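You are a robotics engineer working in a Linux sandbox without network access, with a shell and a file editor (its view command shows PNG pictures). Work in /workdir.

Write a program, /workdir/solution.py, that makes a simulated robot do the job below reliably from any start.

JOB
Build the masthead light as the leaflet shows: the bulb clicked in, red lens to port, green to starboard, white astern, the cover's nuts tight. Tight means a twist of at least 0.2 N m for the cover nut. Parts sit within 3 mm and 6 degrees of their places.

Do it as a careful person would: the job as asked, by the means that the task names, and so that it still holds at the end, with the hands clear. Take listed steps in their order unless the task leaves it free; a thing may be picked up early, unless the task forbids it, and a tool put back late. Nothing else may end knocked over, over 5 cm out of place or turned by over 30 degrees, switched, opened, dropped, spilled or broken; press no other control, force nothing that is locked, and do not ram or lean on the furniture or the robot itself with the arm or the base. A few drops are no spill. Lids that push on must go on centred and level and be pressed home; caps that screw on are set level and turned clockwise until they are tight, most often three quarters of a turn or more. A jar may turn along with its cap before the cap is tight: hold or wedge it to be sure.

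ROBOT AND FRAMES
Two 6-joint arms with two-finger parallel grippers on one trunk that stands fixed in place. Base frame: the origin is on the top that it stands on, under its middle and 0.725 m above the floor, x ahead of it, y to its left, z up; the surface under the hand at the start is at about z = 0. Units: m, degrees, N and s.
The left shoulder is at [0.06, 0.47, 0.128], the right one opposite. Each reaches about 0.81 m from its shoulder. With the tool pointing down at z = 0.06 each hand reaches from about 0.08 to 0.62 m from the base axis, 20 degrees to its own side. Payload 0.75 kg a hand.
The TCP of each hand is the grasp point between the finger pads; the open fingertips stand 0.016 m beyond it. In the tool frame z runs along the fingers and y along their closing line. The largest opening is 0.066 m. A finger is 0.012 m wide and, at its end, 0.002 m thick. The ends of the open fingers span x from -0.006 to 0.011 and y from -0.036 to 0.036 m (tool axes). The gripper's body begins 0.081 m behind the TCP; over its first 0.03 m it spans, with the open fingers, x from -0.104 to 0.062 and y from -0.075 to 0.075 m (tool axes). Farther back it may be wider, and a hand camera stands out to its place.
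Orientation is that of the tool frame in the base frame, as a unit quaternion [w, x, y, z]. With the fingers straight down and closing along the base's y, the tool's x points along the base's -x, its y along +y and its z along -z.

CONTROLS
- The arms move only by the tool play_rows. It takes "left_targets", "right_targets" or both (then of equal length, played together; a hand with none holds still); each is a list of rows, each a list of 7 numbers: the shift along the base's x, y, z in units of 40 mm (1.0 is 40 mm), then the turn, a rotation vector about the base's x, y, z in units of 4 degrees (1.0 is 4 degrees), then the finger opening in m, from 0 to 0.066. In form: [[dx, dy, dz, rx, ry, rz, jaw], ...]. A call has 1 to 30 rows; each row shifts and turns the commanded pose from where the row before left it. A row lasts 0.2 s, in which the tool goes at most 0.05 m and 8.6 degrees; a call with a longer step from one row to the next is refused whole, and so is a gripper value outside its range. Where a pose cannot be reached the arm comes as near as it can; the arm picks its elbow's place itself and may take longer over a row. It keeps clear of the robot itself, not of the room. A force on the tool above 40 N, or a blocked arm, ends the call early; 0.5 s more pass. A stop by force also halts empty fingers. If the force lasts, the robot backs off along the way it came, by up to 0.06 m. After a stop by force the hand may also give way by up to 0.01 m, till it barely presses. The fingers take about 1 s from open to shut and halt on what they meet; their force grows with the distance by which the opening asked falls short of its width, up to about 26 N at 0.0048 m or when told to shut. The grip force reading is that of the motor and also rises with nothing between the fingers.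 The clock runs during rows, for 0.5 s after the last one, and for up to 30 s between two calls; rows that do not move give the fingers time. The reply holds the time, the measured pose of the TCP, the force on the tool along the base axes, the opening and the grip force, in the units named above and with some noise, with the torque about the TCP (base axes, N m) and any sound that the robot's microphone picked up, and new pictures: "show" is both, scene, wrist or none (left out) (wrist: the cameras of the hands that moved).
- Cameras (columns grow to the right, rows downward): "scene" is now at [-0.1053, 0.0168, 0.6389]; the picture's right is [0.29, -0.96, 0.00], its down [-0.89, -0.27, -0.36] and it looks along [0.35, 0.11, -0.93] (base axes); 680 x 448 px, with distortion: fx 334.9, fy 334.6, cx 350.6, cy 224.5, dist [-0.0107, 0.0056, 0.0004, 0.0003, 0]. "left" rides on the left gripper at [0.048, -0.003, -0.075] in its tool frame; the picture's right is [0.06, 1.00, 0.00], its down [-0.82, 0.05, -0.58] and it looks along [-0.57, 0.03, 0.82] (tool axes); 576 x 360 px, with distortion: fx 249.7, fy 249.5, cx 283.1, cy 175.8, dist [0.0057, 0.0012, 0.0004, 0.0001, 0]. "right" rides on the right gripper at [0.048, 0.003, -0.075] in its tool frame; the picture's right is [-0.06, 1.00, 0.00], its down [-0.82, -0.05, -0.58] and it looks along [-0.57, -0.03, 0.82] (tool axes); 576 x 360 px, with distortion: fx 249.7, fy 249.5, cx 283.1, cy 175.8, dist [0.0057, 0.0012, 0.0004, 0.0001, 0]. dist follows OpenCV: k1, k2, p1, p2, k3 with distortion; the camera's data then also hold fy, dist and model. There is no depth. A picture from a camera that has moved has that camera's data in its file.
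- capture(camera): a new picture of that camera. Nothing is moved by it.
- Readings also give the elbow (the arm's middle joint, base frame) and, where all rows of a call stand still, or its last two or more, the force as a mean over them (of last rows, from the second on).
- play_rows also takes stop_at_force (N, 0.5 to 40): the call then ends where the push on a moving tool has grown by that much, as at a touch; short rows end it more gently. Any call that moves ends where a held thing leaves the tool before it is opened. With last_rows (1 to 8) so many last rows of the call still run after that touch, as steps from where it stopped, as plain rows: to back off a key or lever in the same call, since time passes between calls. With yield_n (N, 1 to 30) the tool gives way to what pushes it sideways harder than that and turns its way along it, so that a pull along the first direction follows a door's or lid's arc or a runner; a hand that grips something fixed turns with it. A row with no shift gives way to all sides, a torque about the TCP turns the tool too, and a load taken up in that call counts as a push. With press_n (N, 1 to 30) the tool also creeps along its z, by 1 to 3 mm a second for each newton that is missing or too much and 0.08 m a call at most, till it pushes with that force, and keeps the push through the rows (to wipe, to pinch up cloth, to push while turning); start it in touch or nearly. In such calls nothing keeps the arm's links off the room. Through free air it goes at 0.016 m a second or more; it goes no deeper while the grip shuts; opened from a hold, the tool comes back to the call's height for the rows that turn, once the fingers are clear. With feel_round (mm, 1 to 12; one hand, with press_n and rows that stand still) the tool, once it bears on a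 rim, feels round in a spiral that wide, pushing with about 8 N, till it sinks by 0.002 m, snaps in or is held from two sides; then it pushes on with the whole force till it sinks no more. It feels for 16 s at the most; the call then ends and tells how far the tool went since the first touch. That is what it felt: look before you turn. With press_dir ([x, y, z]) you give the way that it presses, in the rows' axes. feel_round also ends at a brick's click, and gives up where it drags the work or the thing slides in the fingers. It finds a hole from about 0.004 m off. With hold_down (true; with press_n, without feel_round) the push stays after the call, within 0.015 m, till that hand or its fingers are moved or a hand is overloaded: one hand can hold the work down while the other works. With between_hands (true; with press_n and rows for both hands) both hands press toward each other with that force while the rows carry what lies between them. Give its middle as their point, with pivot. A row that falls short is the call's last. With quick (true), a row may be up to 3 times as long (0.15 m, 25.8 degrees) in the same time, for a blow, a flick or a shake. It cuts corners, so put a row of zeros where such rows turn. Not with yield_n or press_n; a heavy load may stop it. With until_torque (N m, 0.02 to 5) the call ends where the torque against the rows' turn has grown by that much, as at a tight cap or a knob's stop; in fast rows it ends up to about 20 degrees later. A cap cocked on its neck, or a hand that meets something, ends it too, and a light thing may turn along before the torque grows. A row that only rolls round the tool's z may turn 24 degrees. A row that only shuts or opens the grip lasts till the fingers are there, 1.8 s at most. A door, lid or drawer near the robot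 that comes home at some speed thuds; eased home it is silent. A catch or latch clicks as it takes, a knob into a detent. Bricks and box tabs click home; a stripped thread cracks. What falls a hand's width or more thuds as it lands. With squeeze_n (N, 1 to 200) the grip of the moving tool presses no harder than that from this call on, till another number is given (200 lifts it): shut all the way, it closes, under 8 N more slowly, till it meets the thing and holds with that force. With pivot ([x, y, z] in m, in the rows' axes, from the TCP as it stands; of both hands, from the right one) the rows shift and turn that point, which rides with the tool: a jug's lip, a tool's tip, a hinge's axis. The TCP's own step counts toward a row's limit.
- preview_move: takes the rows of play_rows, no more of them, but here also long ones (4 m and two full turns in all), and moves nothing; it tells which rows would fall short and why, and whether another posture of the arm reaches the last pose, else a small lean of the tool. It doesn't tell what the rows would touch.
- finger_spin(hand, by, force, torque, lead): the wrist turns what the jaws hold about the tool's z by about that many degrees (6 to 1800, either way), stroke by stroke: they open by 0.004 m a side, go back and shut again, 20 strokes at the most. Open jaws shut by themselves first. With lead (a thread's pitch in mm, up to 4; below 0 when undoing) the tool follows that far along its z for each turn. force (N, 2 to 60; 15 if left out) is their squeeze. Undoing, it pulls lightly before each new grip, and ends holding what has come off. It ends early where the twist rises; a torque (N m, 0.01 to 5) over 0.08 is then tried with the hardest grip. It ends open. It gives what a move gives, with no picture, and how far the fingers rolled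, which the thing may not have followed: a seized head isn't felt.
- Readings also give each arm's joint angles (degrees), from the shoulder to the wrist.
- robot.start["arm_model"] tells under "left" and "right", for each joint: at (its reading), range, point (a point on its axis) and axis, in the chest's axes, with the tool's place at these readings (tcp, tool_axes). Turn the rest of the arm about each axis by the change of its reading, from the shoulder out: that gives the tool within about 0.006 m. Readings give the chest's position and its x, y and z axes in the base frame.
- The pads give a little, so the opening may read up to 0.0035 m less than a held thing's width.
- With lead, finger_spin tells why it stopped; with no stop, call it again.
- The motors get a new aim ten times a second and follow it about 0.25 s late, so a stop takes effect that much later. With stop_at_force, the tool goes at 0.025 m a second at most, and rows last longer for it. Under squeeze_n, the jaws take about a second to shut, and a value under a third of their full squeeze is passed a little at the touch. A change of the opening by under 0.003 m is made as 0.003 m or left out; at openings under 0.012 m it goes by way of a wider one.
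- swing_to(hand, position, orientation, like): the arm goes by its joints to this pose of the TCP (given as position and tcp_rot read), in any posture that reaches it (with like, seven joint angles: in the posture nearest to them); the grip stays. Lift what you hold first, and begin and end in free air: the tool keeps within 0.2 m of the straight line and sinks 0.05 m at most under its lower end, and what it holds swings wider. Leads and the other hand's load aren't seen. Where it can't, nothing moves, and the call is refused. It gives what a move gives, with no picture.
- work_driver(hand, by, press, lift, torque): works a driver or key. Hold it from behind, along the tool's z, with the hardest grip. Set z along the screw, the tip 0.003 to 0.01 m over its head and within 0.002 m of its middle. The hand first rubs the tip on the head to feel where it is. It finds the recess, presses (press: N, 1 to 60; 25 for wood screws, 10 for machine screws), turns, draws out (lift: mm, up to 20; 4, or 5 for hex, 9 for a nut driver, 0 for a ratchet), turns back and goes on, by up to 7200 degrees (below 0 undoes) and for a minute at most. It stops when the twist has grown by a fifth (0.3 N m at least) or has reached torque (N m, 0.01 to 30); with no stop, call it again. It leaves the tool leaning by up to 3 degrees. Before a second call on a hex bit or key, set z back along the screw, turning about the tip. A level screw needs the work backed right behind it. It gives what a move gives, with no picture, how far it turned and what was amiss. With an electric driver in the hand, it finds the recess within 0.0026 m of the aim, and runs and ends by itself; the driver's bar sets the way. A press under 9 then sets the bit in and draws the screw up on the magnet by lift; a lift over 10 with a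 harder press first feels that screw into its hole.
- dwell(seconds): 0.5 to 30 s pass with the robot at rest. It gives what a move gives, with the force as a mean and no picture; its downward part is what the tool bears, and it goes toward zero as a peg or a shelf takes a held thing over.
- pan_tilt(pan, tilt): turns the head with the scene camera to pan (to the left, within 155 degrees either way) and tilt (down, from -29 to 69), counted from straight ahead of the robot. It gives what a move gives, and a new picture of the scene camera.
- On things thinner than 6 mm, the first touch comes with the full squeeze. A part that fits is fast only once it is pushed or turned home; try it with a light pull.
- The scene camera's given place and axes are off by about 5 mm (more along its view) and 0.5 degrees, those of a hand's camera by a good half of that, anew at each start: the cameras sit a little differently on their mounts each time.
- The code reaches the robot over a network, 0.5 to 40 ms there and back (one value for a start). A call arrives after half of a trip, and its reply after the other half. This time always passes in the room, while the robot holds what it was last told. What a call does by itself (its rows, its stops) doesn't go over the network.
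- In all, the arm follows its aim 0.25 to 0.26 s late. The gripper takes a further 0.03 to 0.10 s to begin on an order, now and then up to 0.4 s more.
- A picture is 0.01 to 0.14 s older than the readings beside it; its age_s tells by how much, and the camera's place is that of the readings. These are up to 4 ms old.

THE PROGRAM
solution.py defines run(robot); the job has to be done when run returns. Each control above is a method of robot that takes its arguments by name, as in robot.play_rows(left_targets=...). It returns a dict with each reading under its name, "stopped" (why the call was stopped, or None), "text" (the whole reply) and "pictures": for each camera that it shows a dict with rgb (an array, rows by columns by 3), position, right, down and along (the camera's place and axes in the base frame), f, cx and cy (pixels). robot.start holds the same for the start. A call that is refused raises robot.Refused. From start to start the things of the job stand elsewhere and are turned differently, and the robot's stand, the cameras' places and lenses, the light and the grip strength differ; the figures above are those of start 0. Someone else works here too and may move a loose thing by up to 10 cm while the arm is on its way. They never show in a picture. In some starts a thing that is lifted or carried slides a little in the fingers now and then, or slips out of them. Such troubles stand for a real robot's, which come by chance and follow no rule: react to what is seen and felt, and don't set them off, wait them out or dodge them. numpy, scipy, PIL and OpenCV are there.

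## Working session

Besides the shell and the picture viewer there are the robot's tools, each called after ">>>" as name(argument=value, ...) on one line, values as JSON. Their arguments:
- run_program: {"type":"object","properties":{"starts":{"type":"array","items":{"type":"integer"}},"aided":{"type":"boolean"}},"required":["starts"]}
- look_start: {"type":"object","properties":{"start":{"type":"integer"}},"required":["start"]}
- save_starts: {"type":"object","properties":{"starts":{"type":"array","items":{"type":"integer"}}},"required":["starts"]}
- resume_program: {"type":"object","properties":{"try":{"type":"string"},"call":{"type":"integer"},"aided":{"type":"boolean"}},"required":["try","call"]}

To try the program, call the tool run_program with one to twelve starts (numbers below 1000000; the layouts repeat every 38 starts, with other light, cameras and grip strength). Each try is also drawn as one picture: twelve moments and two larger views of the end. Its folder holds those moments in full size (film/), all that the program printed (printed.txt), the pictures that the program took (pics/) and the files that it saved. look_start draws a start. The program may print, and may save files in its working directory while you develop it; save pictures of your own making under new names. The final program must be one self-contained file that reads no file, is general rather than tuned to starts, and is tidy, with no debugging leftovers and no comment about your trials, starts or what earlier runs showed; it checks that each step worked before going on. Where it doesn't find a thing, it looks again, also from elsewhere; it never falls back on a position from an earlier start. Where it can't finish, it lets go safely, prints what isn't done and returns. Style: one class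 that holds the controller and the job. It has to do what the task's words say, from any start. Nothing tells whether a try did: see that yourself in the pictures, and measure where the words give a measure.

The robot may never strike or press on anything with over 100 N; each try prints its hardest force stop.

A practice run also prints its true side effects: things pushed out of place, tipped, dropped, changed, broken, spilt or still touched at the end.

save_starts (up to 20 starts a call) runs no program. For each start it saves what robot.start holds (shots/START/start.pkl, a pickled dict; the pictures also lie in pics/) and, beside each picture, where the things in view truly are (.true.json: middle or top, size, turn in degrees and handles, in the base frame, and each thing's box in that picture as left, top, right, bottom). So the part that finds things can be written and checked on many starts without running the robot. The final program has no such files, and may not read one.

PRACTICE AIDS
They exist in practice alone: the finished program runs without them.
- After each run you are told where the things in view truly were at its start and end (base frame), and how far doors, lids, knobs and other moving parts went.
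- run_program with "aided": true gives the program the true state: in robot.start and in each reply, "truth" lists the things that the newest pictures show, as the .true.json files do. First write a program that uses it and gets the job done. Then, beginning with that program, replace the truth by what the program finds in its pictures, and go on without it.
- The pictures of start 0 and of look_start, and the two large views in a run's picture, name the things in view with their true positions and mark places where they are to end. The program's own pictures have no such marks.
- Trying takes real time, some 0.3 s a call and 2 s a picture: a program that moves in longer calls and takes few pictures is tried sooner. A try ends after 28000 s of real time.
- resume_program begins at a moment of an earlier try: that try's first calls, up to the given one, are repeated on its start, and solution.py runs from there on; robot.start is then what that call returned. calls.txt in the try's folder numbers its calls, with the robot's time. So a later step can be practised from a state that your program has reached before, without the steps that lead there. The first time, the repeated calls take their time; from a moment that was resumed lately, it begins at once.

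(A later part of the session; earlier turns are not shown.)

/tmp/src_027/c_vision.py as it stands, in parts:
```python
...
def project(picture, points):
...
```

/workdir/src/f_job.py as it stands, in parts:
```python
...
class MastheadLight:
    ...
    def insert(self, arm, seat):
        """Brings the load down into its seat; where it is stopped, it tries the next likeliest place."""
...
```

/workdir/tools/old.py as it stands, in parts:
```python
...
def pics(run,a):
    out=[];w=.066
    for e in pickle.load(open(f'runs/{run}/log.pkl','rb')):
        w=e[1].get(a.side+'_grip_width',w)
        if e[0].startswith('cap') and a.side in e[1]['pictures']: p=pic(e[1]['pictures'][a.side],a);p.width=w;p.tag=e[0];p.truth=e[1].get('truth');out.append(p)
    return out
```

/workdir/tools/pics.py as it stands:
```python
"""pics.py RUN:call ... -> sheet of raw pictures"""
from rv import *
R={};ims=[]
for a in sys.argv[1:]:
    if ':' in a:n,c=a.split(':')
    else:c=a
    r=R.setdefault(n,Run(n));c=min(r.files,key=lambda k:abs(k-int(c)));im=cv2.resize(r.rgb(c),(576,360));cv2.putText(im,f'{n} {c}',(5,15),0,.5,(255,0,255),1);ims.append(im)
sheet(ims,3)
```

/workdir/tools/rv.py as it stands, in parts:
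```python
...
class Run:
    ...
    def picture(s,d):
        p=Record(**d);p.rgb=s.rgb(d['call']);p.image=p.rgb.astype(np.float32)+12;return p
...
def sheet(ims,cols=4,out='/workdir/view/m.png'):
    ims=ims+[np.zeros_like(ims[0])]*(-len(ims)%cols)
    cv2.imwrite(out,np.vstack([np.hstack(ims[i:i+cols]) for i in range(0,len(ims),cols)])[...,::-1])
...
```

>>> run_program(starts=[23,24,25,26,27,29,30,31], aided=true)

```text
start 23: the program ran to its end; ended at 424 s after 315 calls; force stops 0; side effects: none; picture: runs/029_start23/film.png
truly, at the start (base frame, m): red lens middle [0.278, 0.206, 0.025], turned 115.0 degrees; green lens middle [0.166, 0.041, 0.025], turned -113.0 degrees; white lens middle [0.234, 0.149, 0.025], turned -100.0 degrees; light cover middle [0.375, -0.253, 0.01], turned -138.0 degrees; led bulb middle [0.471, 0.313, 0.022], turned 8.0 degrees; cover nut middle [0.459, -0.021, 0.012], turned 139.0 degrees; cover nut middle [0.231, -0.151, 0.012], turned 38.0 degrees; cover nut middle [0.363, -0.076, 0.012], turned 91.0 degrees; bulb block middle [0.378, 0.37, 0.007], turned -90.0 degrees; liner cup middle [0.248, -0.47, 0.033], turned -90.0 degrees; catch pot middle [0.328, -0.63, 0.043], turned -90.0 degrees; leaflet middle [0.595, -0.67, 0.133], turned -90.0 degrees
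truly, at the end (base frame, m): red lens middle [0.266, 0.215, 0.009], turned -166.0 degrees; green lens middle [0.154, 0.014, 0.009], turned -19.0 degrees; white lens middle [0.187, 0.039, 0.015], turned 8.0 degrees; light cover middle [0.37, -0.254, 0.01], turned -139.0 degrees; led bulb middle [0.47, 0.315, 0.022], turned 13.0 degrees; cover nut middle [0.229, -0.154, 0.012], turned 55.0 degrees; cover nut middle [0.362, -0.078, 0.012], turned 99.0 degrees; liner cup middle [0.248, -0.47, 0.033], turned -90.0 degrees; catch pot middle [0.328, -0.63, 0.043], turned -90.0 degrees; bulb block middle [0.378, 0.37, 0.007], turned -90.0 degrees; leaflet middle [0.597, 0.031, 0.133], turned -92.0 degrees; leaflet middle [0.595, -0.67, 0.133], turned -90.0 degrees

start 24: the program ran to its end; ended at 397 s after 294 calls; force stops 0; side effects: none; picture: runs/029_start24/film.png
truly, at the start (base frame, m): red lens middle [0.156, 0.005, 0.025], turned 4.0 degrees; green lens middle [0.213, 0.367, 0.025], turned -86.0 degrees; white lens middle [0.075, 0.113, 0.025], turned -104.0 degrees; light cover middle [0.339, -0.099, 0.01], turned 57.0 degrees; led bulb middle [0.264, 0.304, 0.022], turned -85.0 degrees; cover nut middle [0.218, -0.057, 0.012], turned 0.0 degrees; cover nut middle [0.207, -0.01, 0.012], turned 80.0 degrees; cover nut middle [0.11, -0.218, 0.012], turned 108.0 degrees; liner cup middle [0.198, -0.42, 0.033], turned -90.0 degrees; catch pot middle [0.278, -0.58, 0.043], turned -90.0 degrees; bulb block middle [0.328, 0.42, 0.007], turned -90.0 degrees; leaflet middle [0.545, -0.62, 0.133], turned -90.0 degrees; leaflet middle [0.528, 0.218, 0.133], turned -85.0 degrees; pot lid middle [0.363, -0.78, 0.017], turned -90.0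 degrees
truly, at the end (base frame, m): red lens middle [0.155, 0.005, 0.025], turned 2.0 degrees; green lens middle [0.211, 0.366, 0.025], turned -85.0 degrees; white lens middle [0.075, 0.111, 0.025], turned -102.0 degrees; light cover middle [0.337, -0.097, 0.01], turned 56.0 degrees; led bulb middle [0.282, 0.325, 0.011], turned -40.0 degrees; cover nut middle [0.218, -0.058, 0.012], turned -8.0 degrees; cover nut middle [0.206, -0.01, 0.012], turned 89.0 degrees; cover nut middle [0.109, -0.221, 0.012], turned 106.0 degrees; bulb block middle [0.328, 0.42, 0.007], turned -90.0 degrees; leaflet middle [0.528, 0.218, 0.133], turned -85.0 degrees; liner cup middle [0.198, -0.42, 0.033], turned -90.0 degrees; catch pot middle [0.278, -0.58, 0.043], turned -90.0 degrees; leaflet middle [0.545, -0.62, 0.133], turned -90.0 degrees; pot lid middle [0.363, -0.78, 0.017], turned -90.0 degrees; rim seal middle [0.198, -0.78, 0.007], turned -90.0 degrees

start 25: the program ran to its end; ended at 434 s after 324 calls; force stops 0; side effects: none; picture: runs/029_start25/film.png
truly, at the start (base frame, m): red lens middle [0.218, 0.448, 0.025], turned -162.0 degrees; green lens middle [0.382, 0.514, 0.025], turned -111.0 degrees; white lens middle [0.304, 0.314, 0.025], turned 36.0 degrees; light cover middle [0.33, -0.176, 0.01], turned 173.0 degrees; led bulb middle [0.128, 0.183, 0.022], turned -113.0 degrees; cover nut middle [0.161, 0.067, 0.012], turned 46.0 degrees; cover nut middle [0.25, -0.044, 0.012], turned -142.0 degrees; cover nut middle [0.096, 0.075, 0.012], turned -164.0 degrees; bulb block middle [0.378, 0.42, 0.007], turned -90.0 degrees; liner cup middle [0.248, -0.42, 0.033], turned -90.0 degrees; leaflet middle [0.528, 0.172, 0.133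], turned -88.0 degrees; catch pot middle [0.328, -0.58, 0.043], turned -90.0 degrees; leaflet middle [0.595, -0.62, 0.133], turned -90.0 degrees; rim seal middle [0.248, -0.78, 0.007], turned -90.0 degrees
truly, at the end (base frame, m): red lens middle [0.221, 0.379, 0.009], turned -101.0 degrees; green lens middle [0.352, 0.49, 0.009], turned 30.0 degrees; white lens middle [0.407, 0.389, 0.012], turned 41.0 degrees; light cover middle [0.329, -0.177, 0.01], turned 174.0 degrees; led bulb middle [0.107, 0.203, 0.011], turned -132.0 degrees; cover nut middle [0.162, 0.068, 0.012], turned 50.0 degrees; cover nut middle [0.303, -0.042, 0.012], turned -139.0 degrees; cover nut middle [0.094, 0.077, 0.012], turned -167.0 degrees; liner cup middle [0.248, -0.42, 0.033], turned -90.0 degrees; catch pot middle [0.328, -0.58, 0.043], turned -90.0 degrees; bulb block middle [0.378, 0.419, 0.007], turned -91.0 degrees; leaflet middle [0.595, -0.62, 0.133], turned -90.0 degrees; leaflet middle [0.528, 0.172, 0.133], turned -88.0 degrees; rim seal middle [0.248, -0.78, 0.007], turned -90.0 degrees; pot lid middle [0.413, -0.78, 0.017], turned -90.0 degrees

start 26: the program ran to its end; ended at 402 s after 299 calls; force stops 0; side effects: none; picture: runs/029_start26/film.png
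truly, at the start (base frame, m): red lens middle [0.437, 0.309, 0.025], turned 135.0 degrees; green lens middle [0.283, 0.377, 0.025], turned 93.0 degrees; white lens middle [0.213, 0.191, 0.025], turned -147.0 degrees; light cover middle [0.345, -0.199, 0.01], turned 2.0 degrees; led bulb middle [0.337, 0.223, 0.022], turned -139.0 degrees; cover nut middle [0.402, -0.068, 0.012], turned -147.0 degrees; cover nut middle [0.264, -0.059, 0.012], turned 97.0 degrees; cover nut middle [0.174, -0.004, 0.012], turned -46.0 degrees; bulb block middle [0.378, 0.42, 0.007], turned -90.0 degrees; liner cup middle [0.248, -0.42, 0.033], turned -90.0 degrees; catch pot middle [0.328, -0.58, 0.043], turned -90.0 degrees; leaflet middle [0.595, -0.62, 0.133], turned -90.0 degrees; rim seal middle [0.248, -0.78, 0.007], turned -90.0 degrees
truly, at the end (base frame, m): red lens middle [0.438, 0.307, 0.025], turned 130.0 degrees; green lens middle [0.274, 0.409, 0.009], turned 16.0 degrees; white lens middle [0.213, 0.192, 0.025], turned -157.0 degrees; light cover middle [0.343, -0.203, 0.01], turned 2.0 degrees; led bulb middle [0.288, 0.232, 0.011], turned -101.0 degrees; cover nut middle [0.402, -0.07, 0.012], turned -156.0 degrees; cover nut middle [0.263, -0.06, 0.012], turned 101.0 degrees; cover nut middle [0.221, 0.018, 0.012], turned -108.0 degrees; liner cup middle [0.248, -0.42, 0.033], turned -90.0 degrees; catch pot middle [0.328, -0.58, 0.043], turned -90.0 degrees; leaflet middle [0.583, 0.044, 0.133], turned -91.0 degrees; leaflet middle [0.595, -0.62, 0.133], turned -90.0 degrees; rim seal middle [0.248, -0.78, 0.007], turned -90.0 degrees; pot lid middle [0.413, -0.78, 0.017], turned -90.0 degrees

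start 27: the program ran to its end; ended at 479 s after 337 calls; force stops 0; side effects: none; picture: runs/029_start27/film.png
truly, at the start (base frame, m): red lens middle [0.356, 0.285, 0.025], turned -157.0 degrees; green lens middle [0.42, 0.331, 0.025], turned 160.0 degrees; white lens middle [0.361, 0.221, 0.025], turned 89.0 degrees; light cover middle [0.383, -0.217, 0.01], turned 109.0 degrees; led bulb middle [0.47, 0.297, 0.022], turned -5.0 degrees; cover nut middle [0.443, -0.035, 0.012], turned 128.0 degrees; cover nut middle [0.117, -0.15, 0.012], turned 126.0 degrees; cover nut middle [0.373, -0.035, 0.012], turned 33.0 degrees; bulb block middle [0.428, 0.42, 0.007], turned -90.0 degrees; liner cup middle [0.298, -0.42, 0.033], turned -90.0 degrees; catch pot middle [0.378, -0.58, 0.043], turned -90.0 degrees; leaflet middle [0.643, 0.158, 0.133], turned -88.0 degrees; leaflet middle [0.645, -0.62, 0.133], turned -90.0 degrees; rim seal middle [0.298, -0.78, 0.007], turned -90.0 degrees
truly, at the end (base frame, m): red lens middle [0.351, 0.288, 0.025], turned -159.0 degrees; green lens middle [0.349, 0.347, 0.009], turned -170.0 degrees; white lens middle [0.358, 0.199, 0.016], turned 90.0 degrees; light cover middle [0.379, -0.219, 0.01], turned 111.0 degrees; led bulb middle [0.499, 0.307, 0.011], turned -70.0 degrees; cover nut middle [0.443, -0.036, 0.012], turned 126.0 degrees; cover nut middle [0.115, -0.154, 0.012], turned 124.0 degrees; cover nut middle [0.364, -0.034, 0.012], turned 80.0 degrees; bulb block middle [0.428, 0.42, 0.007], turned -90.0 degrees; leaflet middle [0.643, 0.158, 0.133], turned -88.0 degrees; liner cup middle [0.298, -0.42, 0.033], turned -90.0 degrees

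start 29: the program ran to its end; ended at 442 s after 327 calls; force stops 0; side effects: none; picture: runs/029_start29/film.png
truly, at the start (base frame, m): red lens middle [0.1, 0.248, 0.025], turned -2.0 degrees; green lens middle [0.375, 0.201, 0.025], turned -126.0 degrees; white lens middle [0.237, 0.297, 0.025], turned 101.0 degrees; light cover middle [0.145, 0.084, 0.01], turned -145.0 degrees; led bulb middle [0.473, 0.441, 0.022], turned 52.0 degrees; cover nut middle [0.291, -0.219, 0.012], turned 18.0 degrees; cover nut middle [0.185, -0.202, 0.012], turned -164.0 degrees; cover nut middle [0.34, -0.169, 0.012], turned -135.0 degrees; liner cup middle [0.248, -0.47, 0.033], turned -90.0 degrees; catch pot middle [0.328, -0.63, 0.043], turned -90.0 degrees; bulb block middle [0.378, 0.37, 0.007], turned -90.0 degrees; leaflet middle [0.595, -0.67, 0.133], turned -90.0 degrees
truly, at the end (base frame, m): red lens middle [0.101, 0.25, 0.025], turned -3.0 degrees; green lens middle [0.295, 0.227, 0.009], turned 28.0 degrees; white lens middle [0.225, 0.333, 0.012], turned 15.0 degrees; light cover middle [0.143, 0.095, 0.01], turned -144.0 degrees; led bulb middle [0.472, 0.407, 0.011], turned 1.0 degrees; cover nut middle [0.29, -0.222, 0.012], turned 13.0 degrees; cover nut middle [0.185, -0.203, 0.012], turned -166.0 degrees; cover nut middle [0.338, -0.17, 0.012], turned -135.0 degrees; bulb block middle [0.378, 0.37, 0.007], turned -90.0 degrees; liner cup middle [0.248, -0.47, 0.033], turned -90.0 degrees; catch pot middle [0.328, -0.63, 0.043], turned -90.0 degrees; leaflet middle [0.587, 0.075, 0.133], turned -90.0 degrees; leaflet middle [0.595, -0.67, 0.133], turned -90.0 degrees; rim seal middle [0.248, -0.83, 0.007], turned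 -90.0 degrees

start 30: the program ran to its end; ended at 514 s after 366 calls; force stops 0; side effects: none; picture: runs/029_start30/film.png
truly, at the start (base frame, m): red lens middle [0.238, 0.258, 0.025], turned -75.0 degrees; green lens middle [0.401, 0.203, 0.025], turned 32.0 degrees; white lens middle [0.438, -0.094, 0.025], turned -14.0 degrees; light cover middle [0.376, -0.244, 0.01], turned 83.0 degrees; led bulb middle [0.328, 0.166, 0.022], turned 36.0 degrees; cover nut middle [0.236, -0.105, 0.012], turned -44.0 degrees; cover nut middle [0.172, 0.121, 0.012], turned -171.0 degrees; cover nut middle [0.18, -0.031, 0.012], turned 166.0 degrees; bulb block middle [0.378, 0.37, 0.007], turned -90.0 degrees; leaflet middle [0.589, 0.131, 0.133], turned -91.0 degrees
truly, at the end (base frame, m): red lens middle [0.233, 0.267, 0.025], turned -79.0 degrees; green lens middle [0.428, 0.222, 0.009], turned 113.0 degrees; white lens middle [0.489, -0.131, 0.012], turned -99.0 degrees; light cover middle [0.366, -0.245, 0.01], turned 84.0 degrees; led bulb middle [0.292, 0.166, 0.011], turned 97.0 degrees; cover nut middle [0.281, -0.129, 0.012], turned -166.0 degrees; cover nut middle [0.115, 0.14, 0.012], turned -58.0 degrees; cover nut middle [0.165, -0.021, 0.011], turned -125.0 degrees; bulb block middle [0.378, 0.37, 0.007], turned -90.0 degrees; leaflet middle [0.589, 0.131, 0.133], turned -91.0 degrees

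start 31: the program ran to its end; ended at 442 s after 322 calls; force stops 0; side effects: none; picture: runs/029_start31/film.png
truly, at the start (base frame, m): red lens middle [0.252, 0.431, 0.025], turned -39.0 degrees; green lens middle [0.385, 0.45, 0.025], turned -5.0 degrees; white lens middle [0.332, 0.283, 0.025], turned -79.0 degrees; light cover middle [0.317, -0.155, 0.01], turned 79.0 degrees; led bulb middle [0.147, 0.045, 0.022], turned 145.0 degrees; cover nut middle [0.294, 0.219, 0.012], turned 38.0 degrees; cover nut middle [0.363, 0.219, 0.012], turned -121.0 degrees; cover nut middle [0.215, -0.179, 0.012], turned 31.0 degrees; liner cup middle [0.248, -0.47, 0.033], turned -90.0 degrees; bulb block middle [0.378, 0.37, 0.007], turned -90.0 degrees; catch pot middle [0.328, -0.63, 0.043], turned -90.0 degrees; leaflet middle [0.595, -0.67, 0.133], turned -90.0 degrees
truly, at the end (base frame, m): red lens middle [0.249, 0.432, 0.025], turned -41.0 degrees; green lens middle [0.385, 0.492, 0.009], turned 45.0 degrees; white lens middle [0.334, 0.255, 0.012], turned 26.0 degrees; light cover middle [0.317, -0.157, 0.01], turned 79.0 degrees; led bulb middle [0.143, 0.047, 0.022], turned 144.0 degrees; cover nut middle [0.29, 0.223, 0.012], turned 36.0 degrees; cover nut middle [0.359, 0.221, 0.012], turned -114.0 degrees; cover nut middle [0.157, -0.146, 0.012], turned 63.0 degrees; bulb block middle [0.378, 0.37, 0.007], turned -90.0 degrees; liner cup middle [0.248, -0.47, 0.033], turned -90.0 degrees
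```

```bash
cd /workdir; grep -h -E "DROP|MISHAP" runs/029_*/trace.txt | sed -E 's/^ *[0-9]+ +[0-9]+ DROP //; s/\(.*\) T//; s/ y-?[0-9.]+//' | sort | awk '{printf "%s | ", $0} NR%3==0{print ""}'; echo; grep -h LOOK runs/029_start23/trace.txt | cut -c1-420 | head -3; for s in 23 24 25 26 27 29 30 31; do echo -n "$s: "; grep LOOK runs/029_start$s/trace.txt | sed -E "s/^ *([0-9]+) .*'name': '([a-z ]+)'.*'tilt': ([0-9]+).*/\1 \2 \3/" | tr '\n' ';'; echo; done
```

```text
 240   330 MISHAP the nut is not where it was seen |  261   350 MISHAP the nut is not where it was seen | bulb 118  [288, 232, 11] t90 foot -0.004 | 
bulb 121  [292, 166, 11] t90 foot -0.004 | bulb 54  [499, 307, 11] t90 foot -0.004 | bulb 56  [143, 47, 22] t0 foot 0.0 | 
bulb 57  [470, 315, 22] t0 foot 0.0 | bulb 67  [282, 325, 11] t90 foot -0.004 | bulb 83  [107, 203, 11] t90 foot -0.002 | 
bulb 99  [472, 407, 11] t90 foot -0.003 | cover 143  [317, -157, 10] t0 foot 0.0 | cover 145  [343, -203, 10] t0 foot 0.0 | 
cover 149  [379, -219, 10] t0 foot 0.0 | cover 58  [329, -177, 10] t0 foot 0.0 | cover 65  [370, -254, 10] t0 foot 0.0 | 
cover 83  [143, 95, 10] t0 foot 0.0 | cover 91  [337, -97, 10] t0 foot 0.0 | cover 94  [366, -245, 10] t0 foot 0.0 | 
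green lens 112  [352, 490, 9] t90 foot -0.004 | green lens 114  [295, 227, 9] t90 foot -0.004 | green lens 127  [349, 345, 9] t90 foot -0.004 | 
green lens 72  [428, 222, 9] t90 foot -0.004 | green lens 75  [211, 366, 25] t0 foot 0.0 | green lens 76  [274, 409, 9] t90 foot -0.004 | 
green lens 84  [154, 16, 9] t90 foot -0.004 | green lens 98  [385, 492, 9] t90 foot -0.004 | nut 101  [263, -60, 12] t0 foot 0.0 | 
nut 105  [157, -146, 12] t180 foot 0.0 | nut 108  [165, -21, 11] t66 foot -0.01 | nut 127  [206, -10, 12] t0 foot 0.0 | 
nut 133  [115, -154, 12] t0 foot 0.0 | nut 138  [443, -36, 12] t0 foot 0.0 | nut 139  [229, -154, 12] t0 foot 0.0 | 
nut 142  [290, -222, 12] t0 foot 0.0 | nut 143  [359, 221, 12] t0 foot 0.0 | nut 56  [162, 68, 12] t0 foot 0.0 | 
nut 59  [362, -78, 12] t0 foot 0.0 | nut 63  [185, -203, 12] t0 foot 0.0 | nut 66  [290, 223, 12] t0 foot 0.0 | 
nut 71  [364, -34, 12] t90 foot -0.006 | nut 73  [402, -70, 12] t0 foot 0.0 | nut 76  [109, -221, 12] t0 foot 0.0 | 
nut 76  [94, 77, 12] t0 foot 0.0 | nut 81  [281, -129, 12] t180 foot 0.0 | nut 86  [338, -170, 12] t0 foot 0.0 | 
nut 96  [115, 140, 12] t180 foot 0.0 | nut 96  [221, 18, 12] t180 foot 0.0 | nut 97  [218, -58, 12] t0 foot 0.0 | 
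red lens 130  [438, 307, 25] t0 foot 0.0 | red lens 131  [233, 267, 25] t0 foot 0.0 | red lens 136  [155, 5, 25] t0 foot 0.0 | 
red lens 136  [221, 379, 9] t90 foot -0.004 | red lens 80  [266, 215, 9] t90 foot -0.004 | red lens 90  [101, 250, 25] t0 foot 0.0 | 
red lens 90  [351, 287, 25] t0 foot 0.0 | red lens 97  [249, 432, 25] t0 foot 0.0 | white lens 103  [335, 257, 12] t90 foot -0.005 | 
white lens 112  [213, 192, 25] t0 foot 0.0 | white lens 133  [187, 39, 15] t90 foot 0.0 | white lens 141  [489, -131, 12] t90 foot -0.005 | 
white lens 146  [407, 389, 12] t90 foot 0.0 | white lens 63  [75, 111, 25] t0 foot 0.0 | white lens 65  [225, 333, 12] t90 foot -0.005 | 
white lens 84  [358, 199, 16] t81 foot 0.0 | 
 269   366 LOOK {'name': 'red lens', 'centre': [0.266, 0.215, 0.009], 'size': [0.018, 0.067, 0.05], 'yaw': -166.0, 'tilt': 90, 'foot_top_z': [-0.004, 0.021]}
 273   371 LOOK {'name': 'red lens', 'centre': [0.266, 0.215, 0.009], 'size': [0.018, 0.067, 0.05], 'yaw': -166.0, 'tilt': 90, 'foot_top_z': [-0.004, 0.021]}
 279   379 LOOK {'name': 'red lens', 'centre': [0.266, 0.215, 0.009], 'size': [0.018, 0.067, 0.05], 'yaw': -166.0, 'tilt': 90, 'foot_top_z': [-0.004, 0.021]}
23: 269 red lens 90;273 red lens 90;279 red lens 90;285 green lens 90;291 green lens 90;299 green lens 90;305 white lens 90;309 white lens 90;315 white lens 90;
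24: 284 led bulb 90;288 led bulb 90;294 led bulb 90;
25: 269 red lens 90;273 red lens 90;279 red lens 90;284 green lens 90;288 green lens 90;294 green lens 90;299 white lens 90;303 white lens 90;309 white lens 90;314 led bulb 90;318 led bulb 90;324 led bulb 90;
26: 269 green lens 90;273 green lens 90;279 green lens 90;284 led bulb 90;288 led bulb 90;294 led bulb 90;299 cover nut 180;
27: 291 green lens 90;295 green lens 90;301 green lens 90;306 white lens 81;309 led bulb 90;313 led bulb 90;319 led bulb 90;327 cover nut 90;331 cover nut 90;337 cover nut 90;
29: 287 green lens 90;291 green lens 90;297 green lens 90;302 white lens 90;306 white lens 90;312 white lens 90;317 led bulb 90;321 led bulb 90;327 led bulb 90;
30: 283 green lens 90;287 green lens 90;293 green lens 90;300 white lens 90;304 white lens 90;310 white lens 90;317 led bulb 90;322 cover nut 180;326 cover nut 180;332 cover nut 180;339 cover nut 180;343 cover nut 180;349 cover nut 180;356 cover nut 66;360 cover nut 66;366 cover nut 66;
31: 279 green lens 90;283 green lens 90;289 green lens 90;294 white lens 90;298 white lens 90;304 white lens 90;312 cover nut 180;316 cover nut 180;322 cover nut 180;
```

```bash
cd /workdir; python tools/pics.py 029_start23:273 291 309 029_start25:303 029_start27:306 331 029_start30:326 360 029_start31:298; cat tools/t_sc.py tools/lib.py
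```

```text
import sys,json,pickle,time,os;sys.path.insert(0,'/workdir');sys.path.insert(0,'/workdir/tools')
import solution as S;from solution import *
from multiprocessing import Pool
cv2.setNumThreads(1)
def one(s):
    out={}
    st=pickle.load(open(f'shots/{s}/start.pkl','rb'));tr=json.load(open(f'shots/{s}/pics/000_scene.true.json'))['things']
    od=detect
    def det(plan,kind,least):
        F=od(plan,kind,.25)
        T=[t for t in tr if t['name'].endswith(kind.name)]
        if T:out[kind.name]=([(lambda f:(round(float(f.score),2),s,*(['rest%d'%f.rest] if bool(f.rest)!=(t['tilt']>30) else [])))(max([f for f in F if norm(f.spot-t['centre'][:2])<.045]+[Record(score=0,rest=0)],key=lambda f:f.score)) for t in T],
                        [(round(float(f.score),2),s,(f.spot*100).round().astype(int).tolist(),f.rest) for f in F if all(norm(f.spot-t['centre'][:2])>.045 for t in T)])
        return [f for f in F if f.score>least]
    S.detect=det;S.say=lambda *a:None
    j=MastheadLight(Record(start=st,capture=lambda camera:st));p=j.capture();j.light=od(make_plan(p),LIGHT,.4)[0];j.take_stock(p)
    return out
R=Pool(2).map(one,sorted(int(d) for d in os.listdir('shots') if d.isdigit()))
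for k in R[0]:
    print(k,'true',sorted(sum((r[k][0] for r in R),[]))[:7],'wrong rest',[x for x in sum((r[k][0] for r in R),[]) if len(x)>2]);print('     false',sorted(sum((r[k][1] for r in R),[]))[::-1][:6])
import glob,sys,types
def load():
    m=types.ModuleType('sol');exec(compile(''.join(open(f).read() for f in sorted(glob.glob('/workdir/src/*.py'))),'sol','exec'),m.__dict__);return m
```

View /workdir/view/m.png

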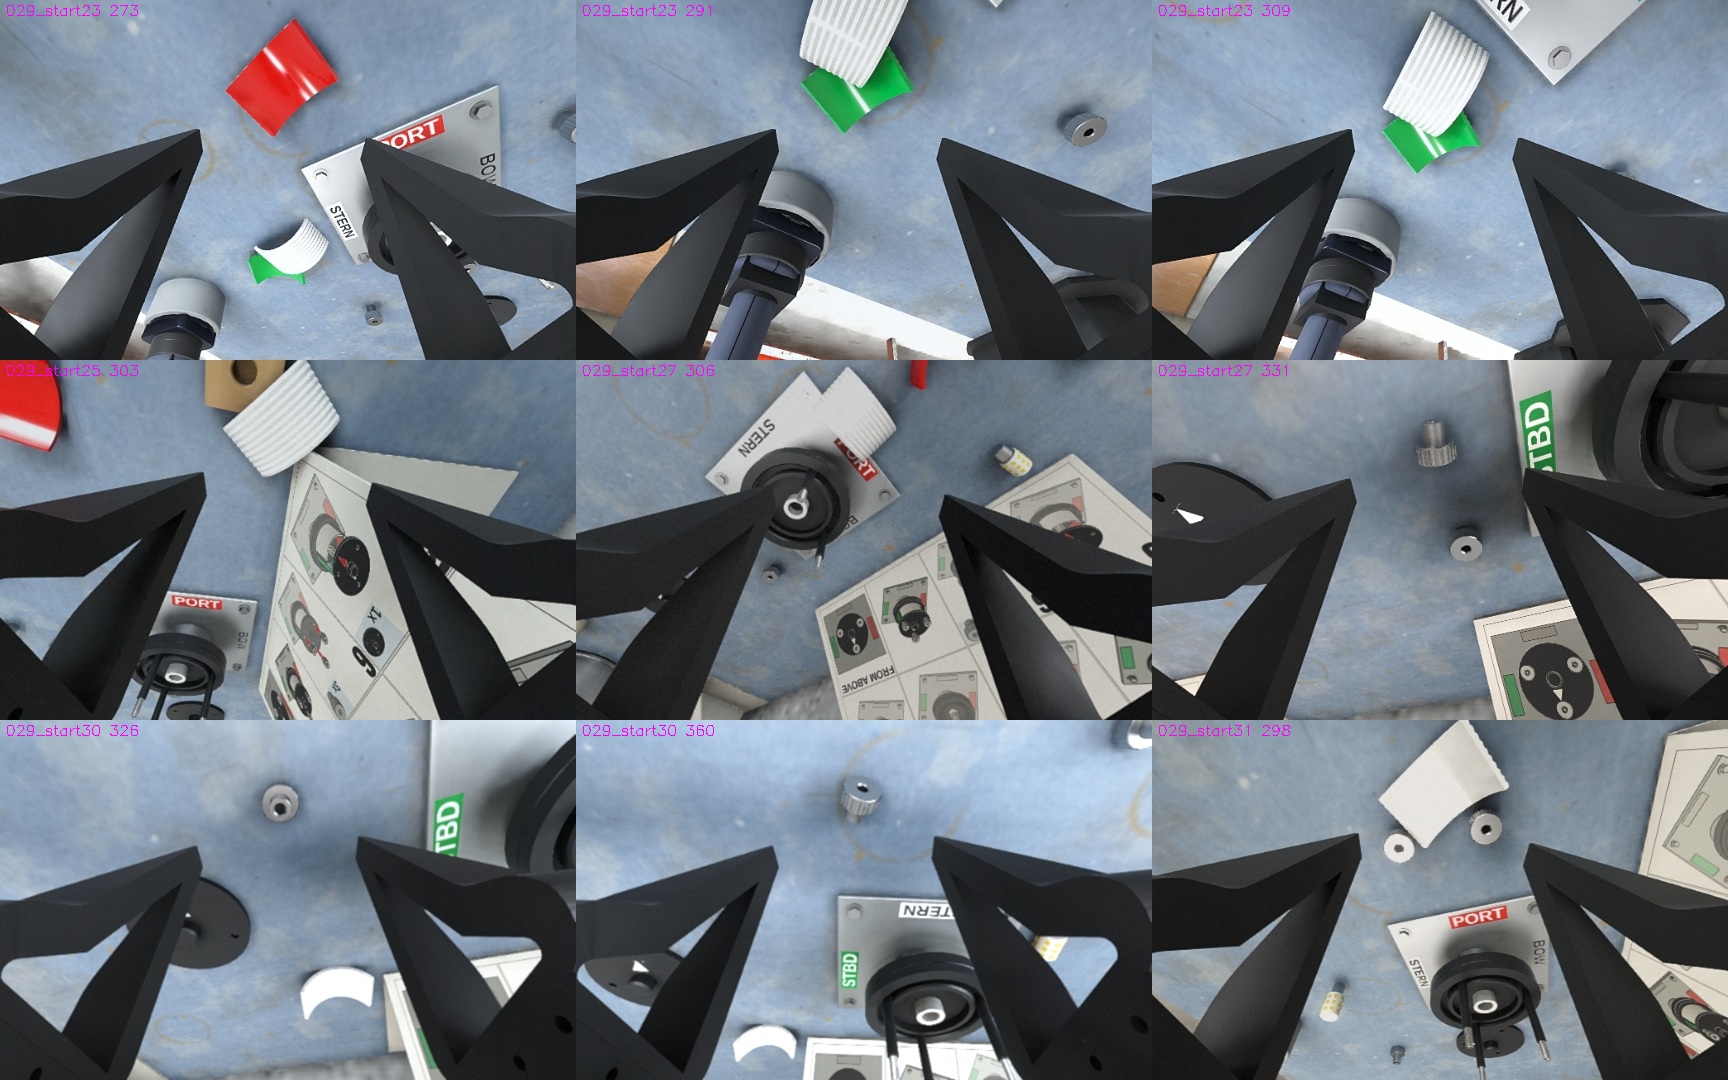

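```bash
cd /workdir; cat > /tmp/crop.py <<'E'
import sys;sys.path.insert(0,'/workdir/tools')
from rv import *
ims=[]
for n,cs in (('029_start27',(331,337)),('029_start30',(326,332,343,349,360,366)),('029_start31',(316,322))):
    r=Run(n);L={int(l.split()[0]):eval(l.split('LOOK')[1]) for l in open(r.dir+'/trace.txt') if 'LOOK' in l}
    for c in cs:
        p=r.picture(r.pics[c]);u=project(p,np.array(L[c]['centre']));k=330/80
        ims.append(cv2.warpAffine(p.rgb,np.array([[k,0,165-k*u[0]],[0,k,165-k*u[1]]]),(330,330),flags=cv2.INTER_CUBIC))
r=Run('028_start8')
for c in (685,687):
    p=r.picture(r.pics[c]);u=project(p,np.array([.108,-.04,.012]));ims.append(cv2.warpAffine(p.rgb,np.array([[k,0,165-k*u[0]],[0,k,165-k*u[1]]]),(330,330),flags=cv2.INTER_CUBIC))
sheet(ims)
E
python /tmp/crop.py
```

```text
(no output)
```

View /workdir/view/m.png

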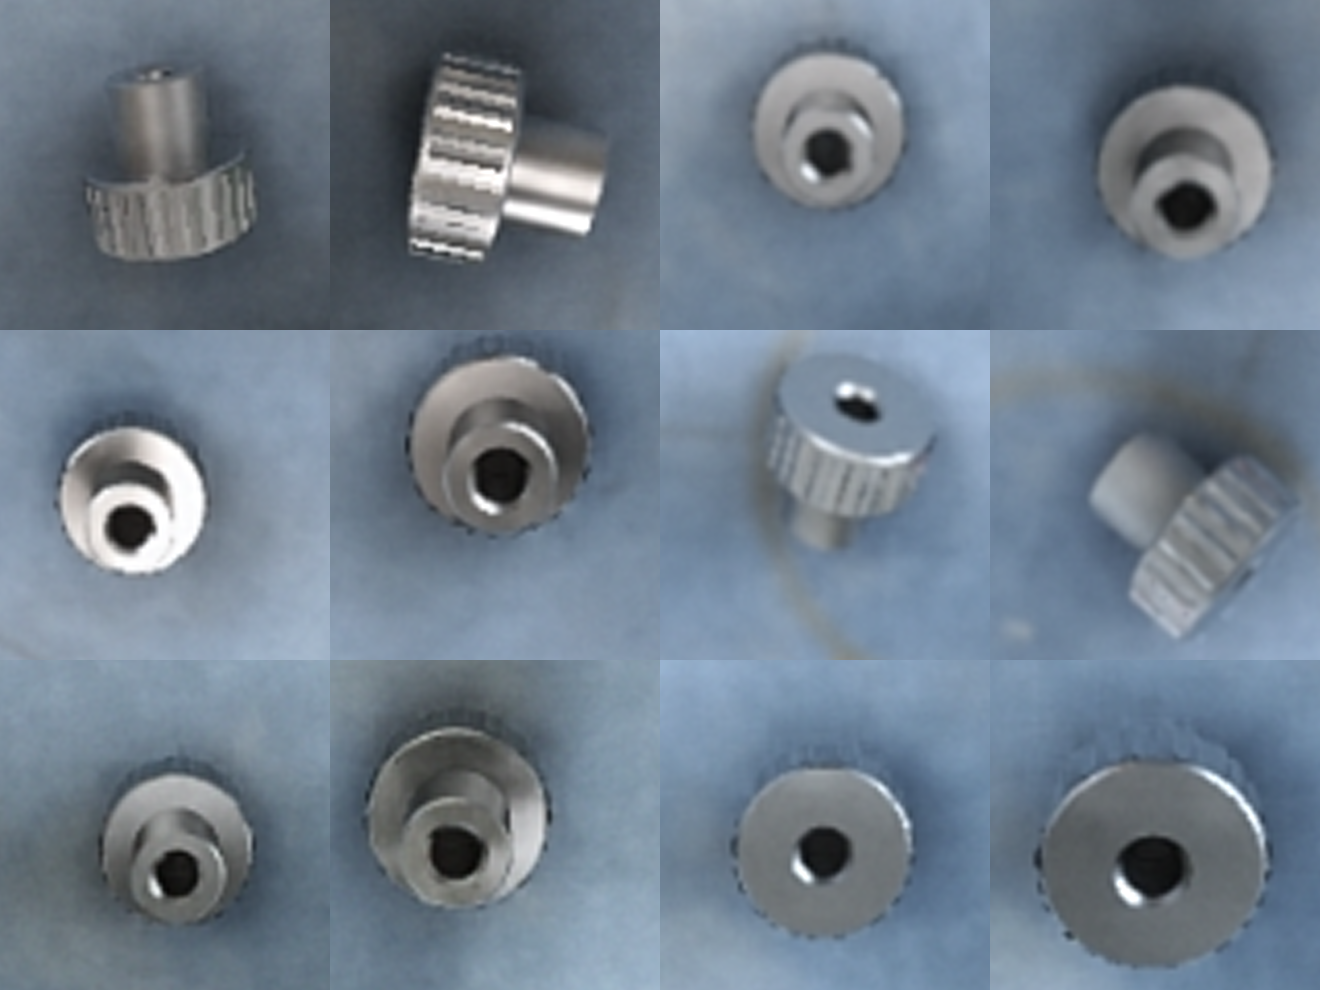

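```bash
cd /workdir; cat > /tmp/crop.py <<'E'
import sys;sys.path.insert(0,'/workdir/tools')
from rv import *
ims=[]
for n,cs in (('029_start23',(279,315)),('029_start25',(279,294,309)),('029_start29',(297,312)),('029_start30',(293,310)),('029_start31',(289,304)),('029_start26',(279,))):
    r=Run(n);L={int(l.split()[0]):eval(l.split('LOOK')[1]) for l in open(r.dir+'/trace.txt') if 'LOOK' in l}
    for c in cs:
        p=r.picture(r.pics[c]);u=project(p,np.array(L[c]['centre']));k=330/170
        ims.append(cv2.warpAffine(p.rgb,np.array([[k,0,165-k*u[0]],[0,k,165-k*u[1]]]),(330,330),flags=cv2.INTER_CUBIC))
sheet(ims)
E
python /tmp/crop.py
```

```text
(no output)
```

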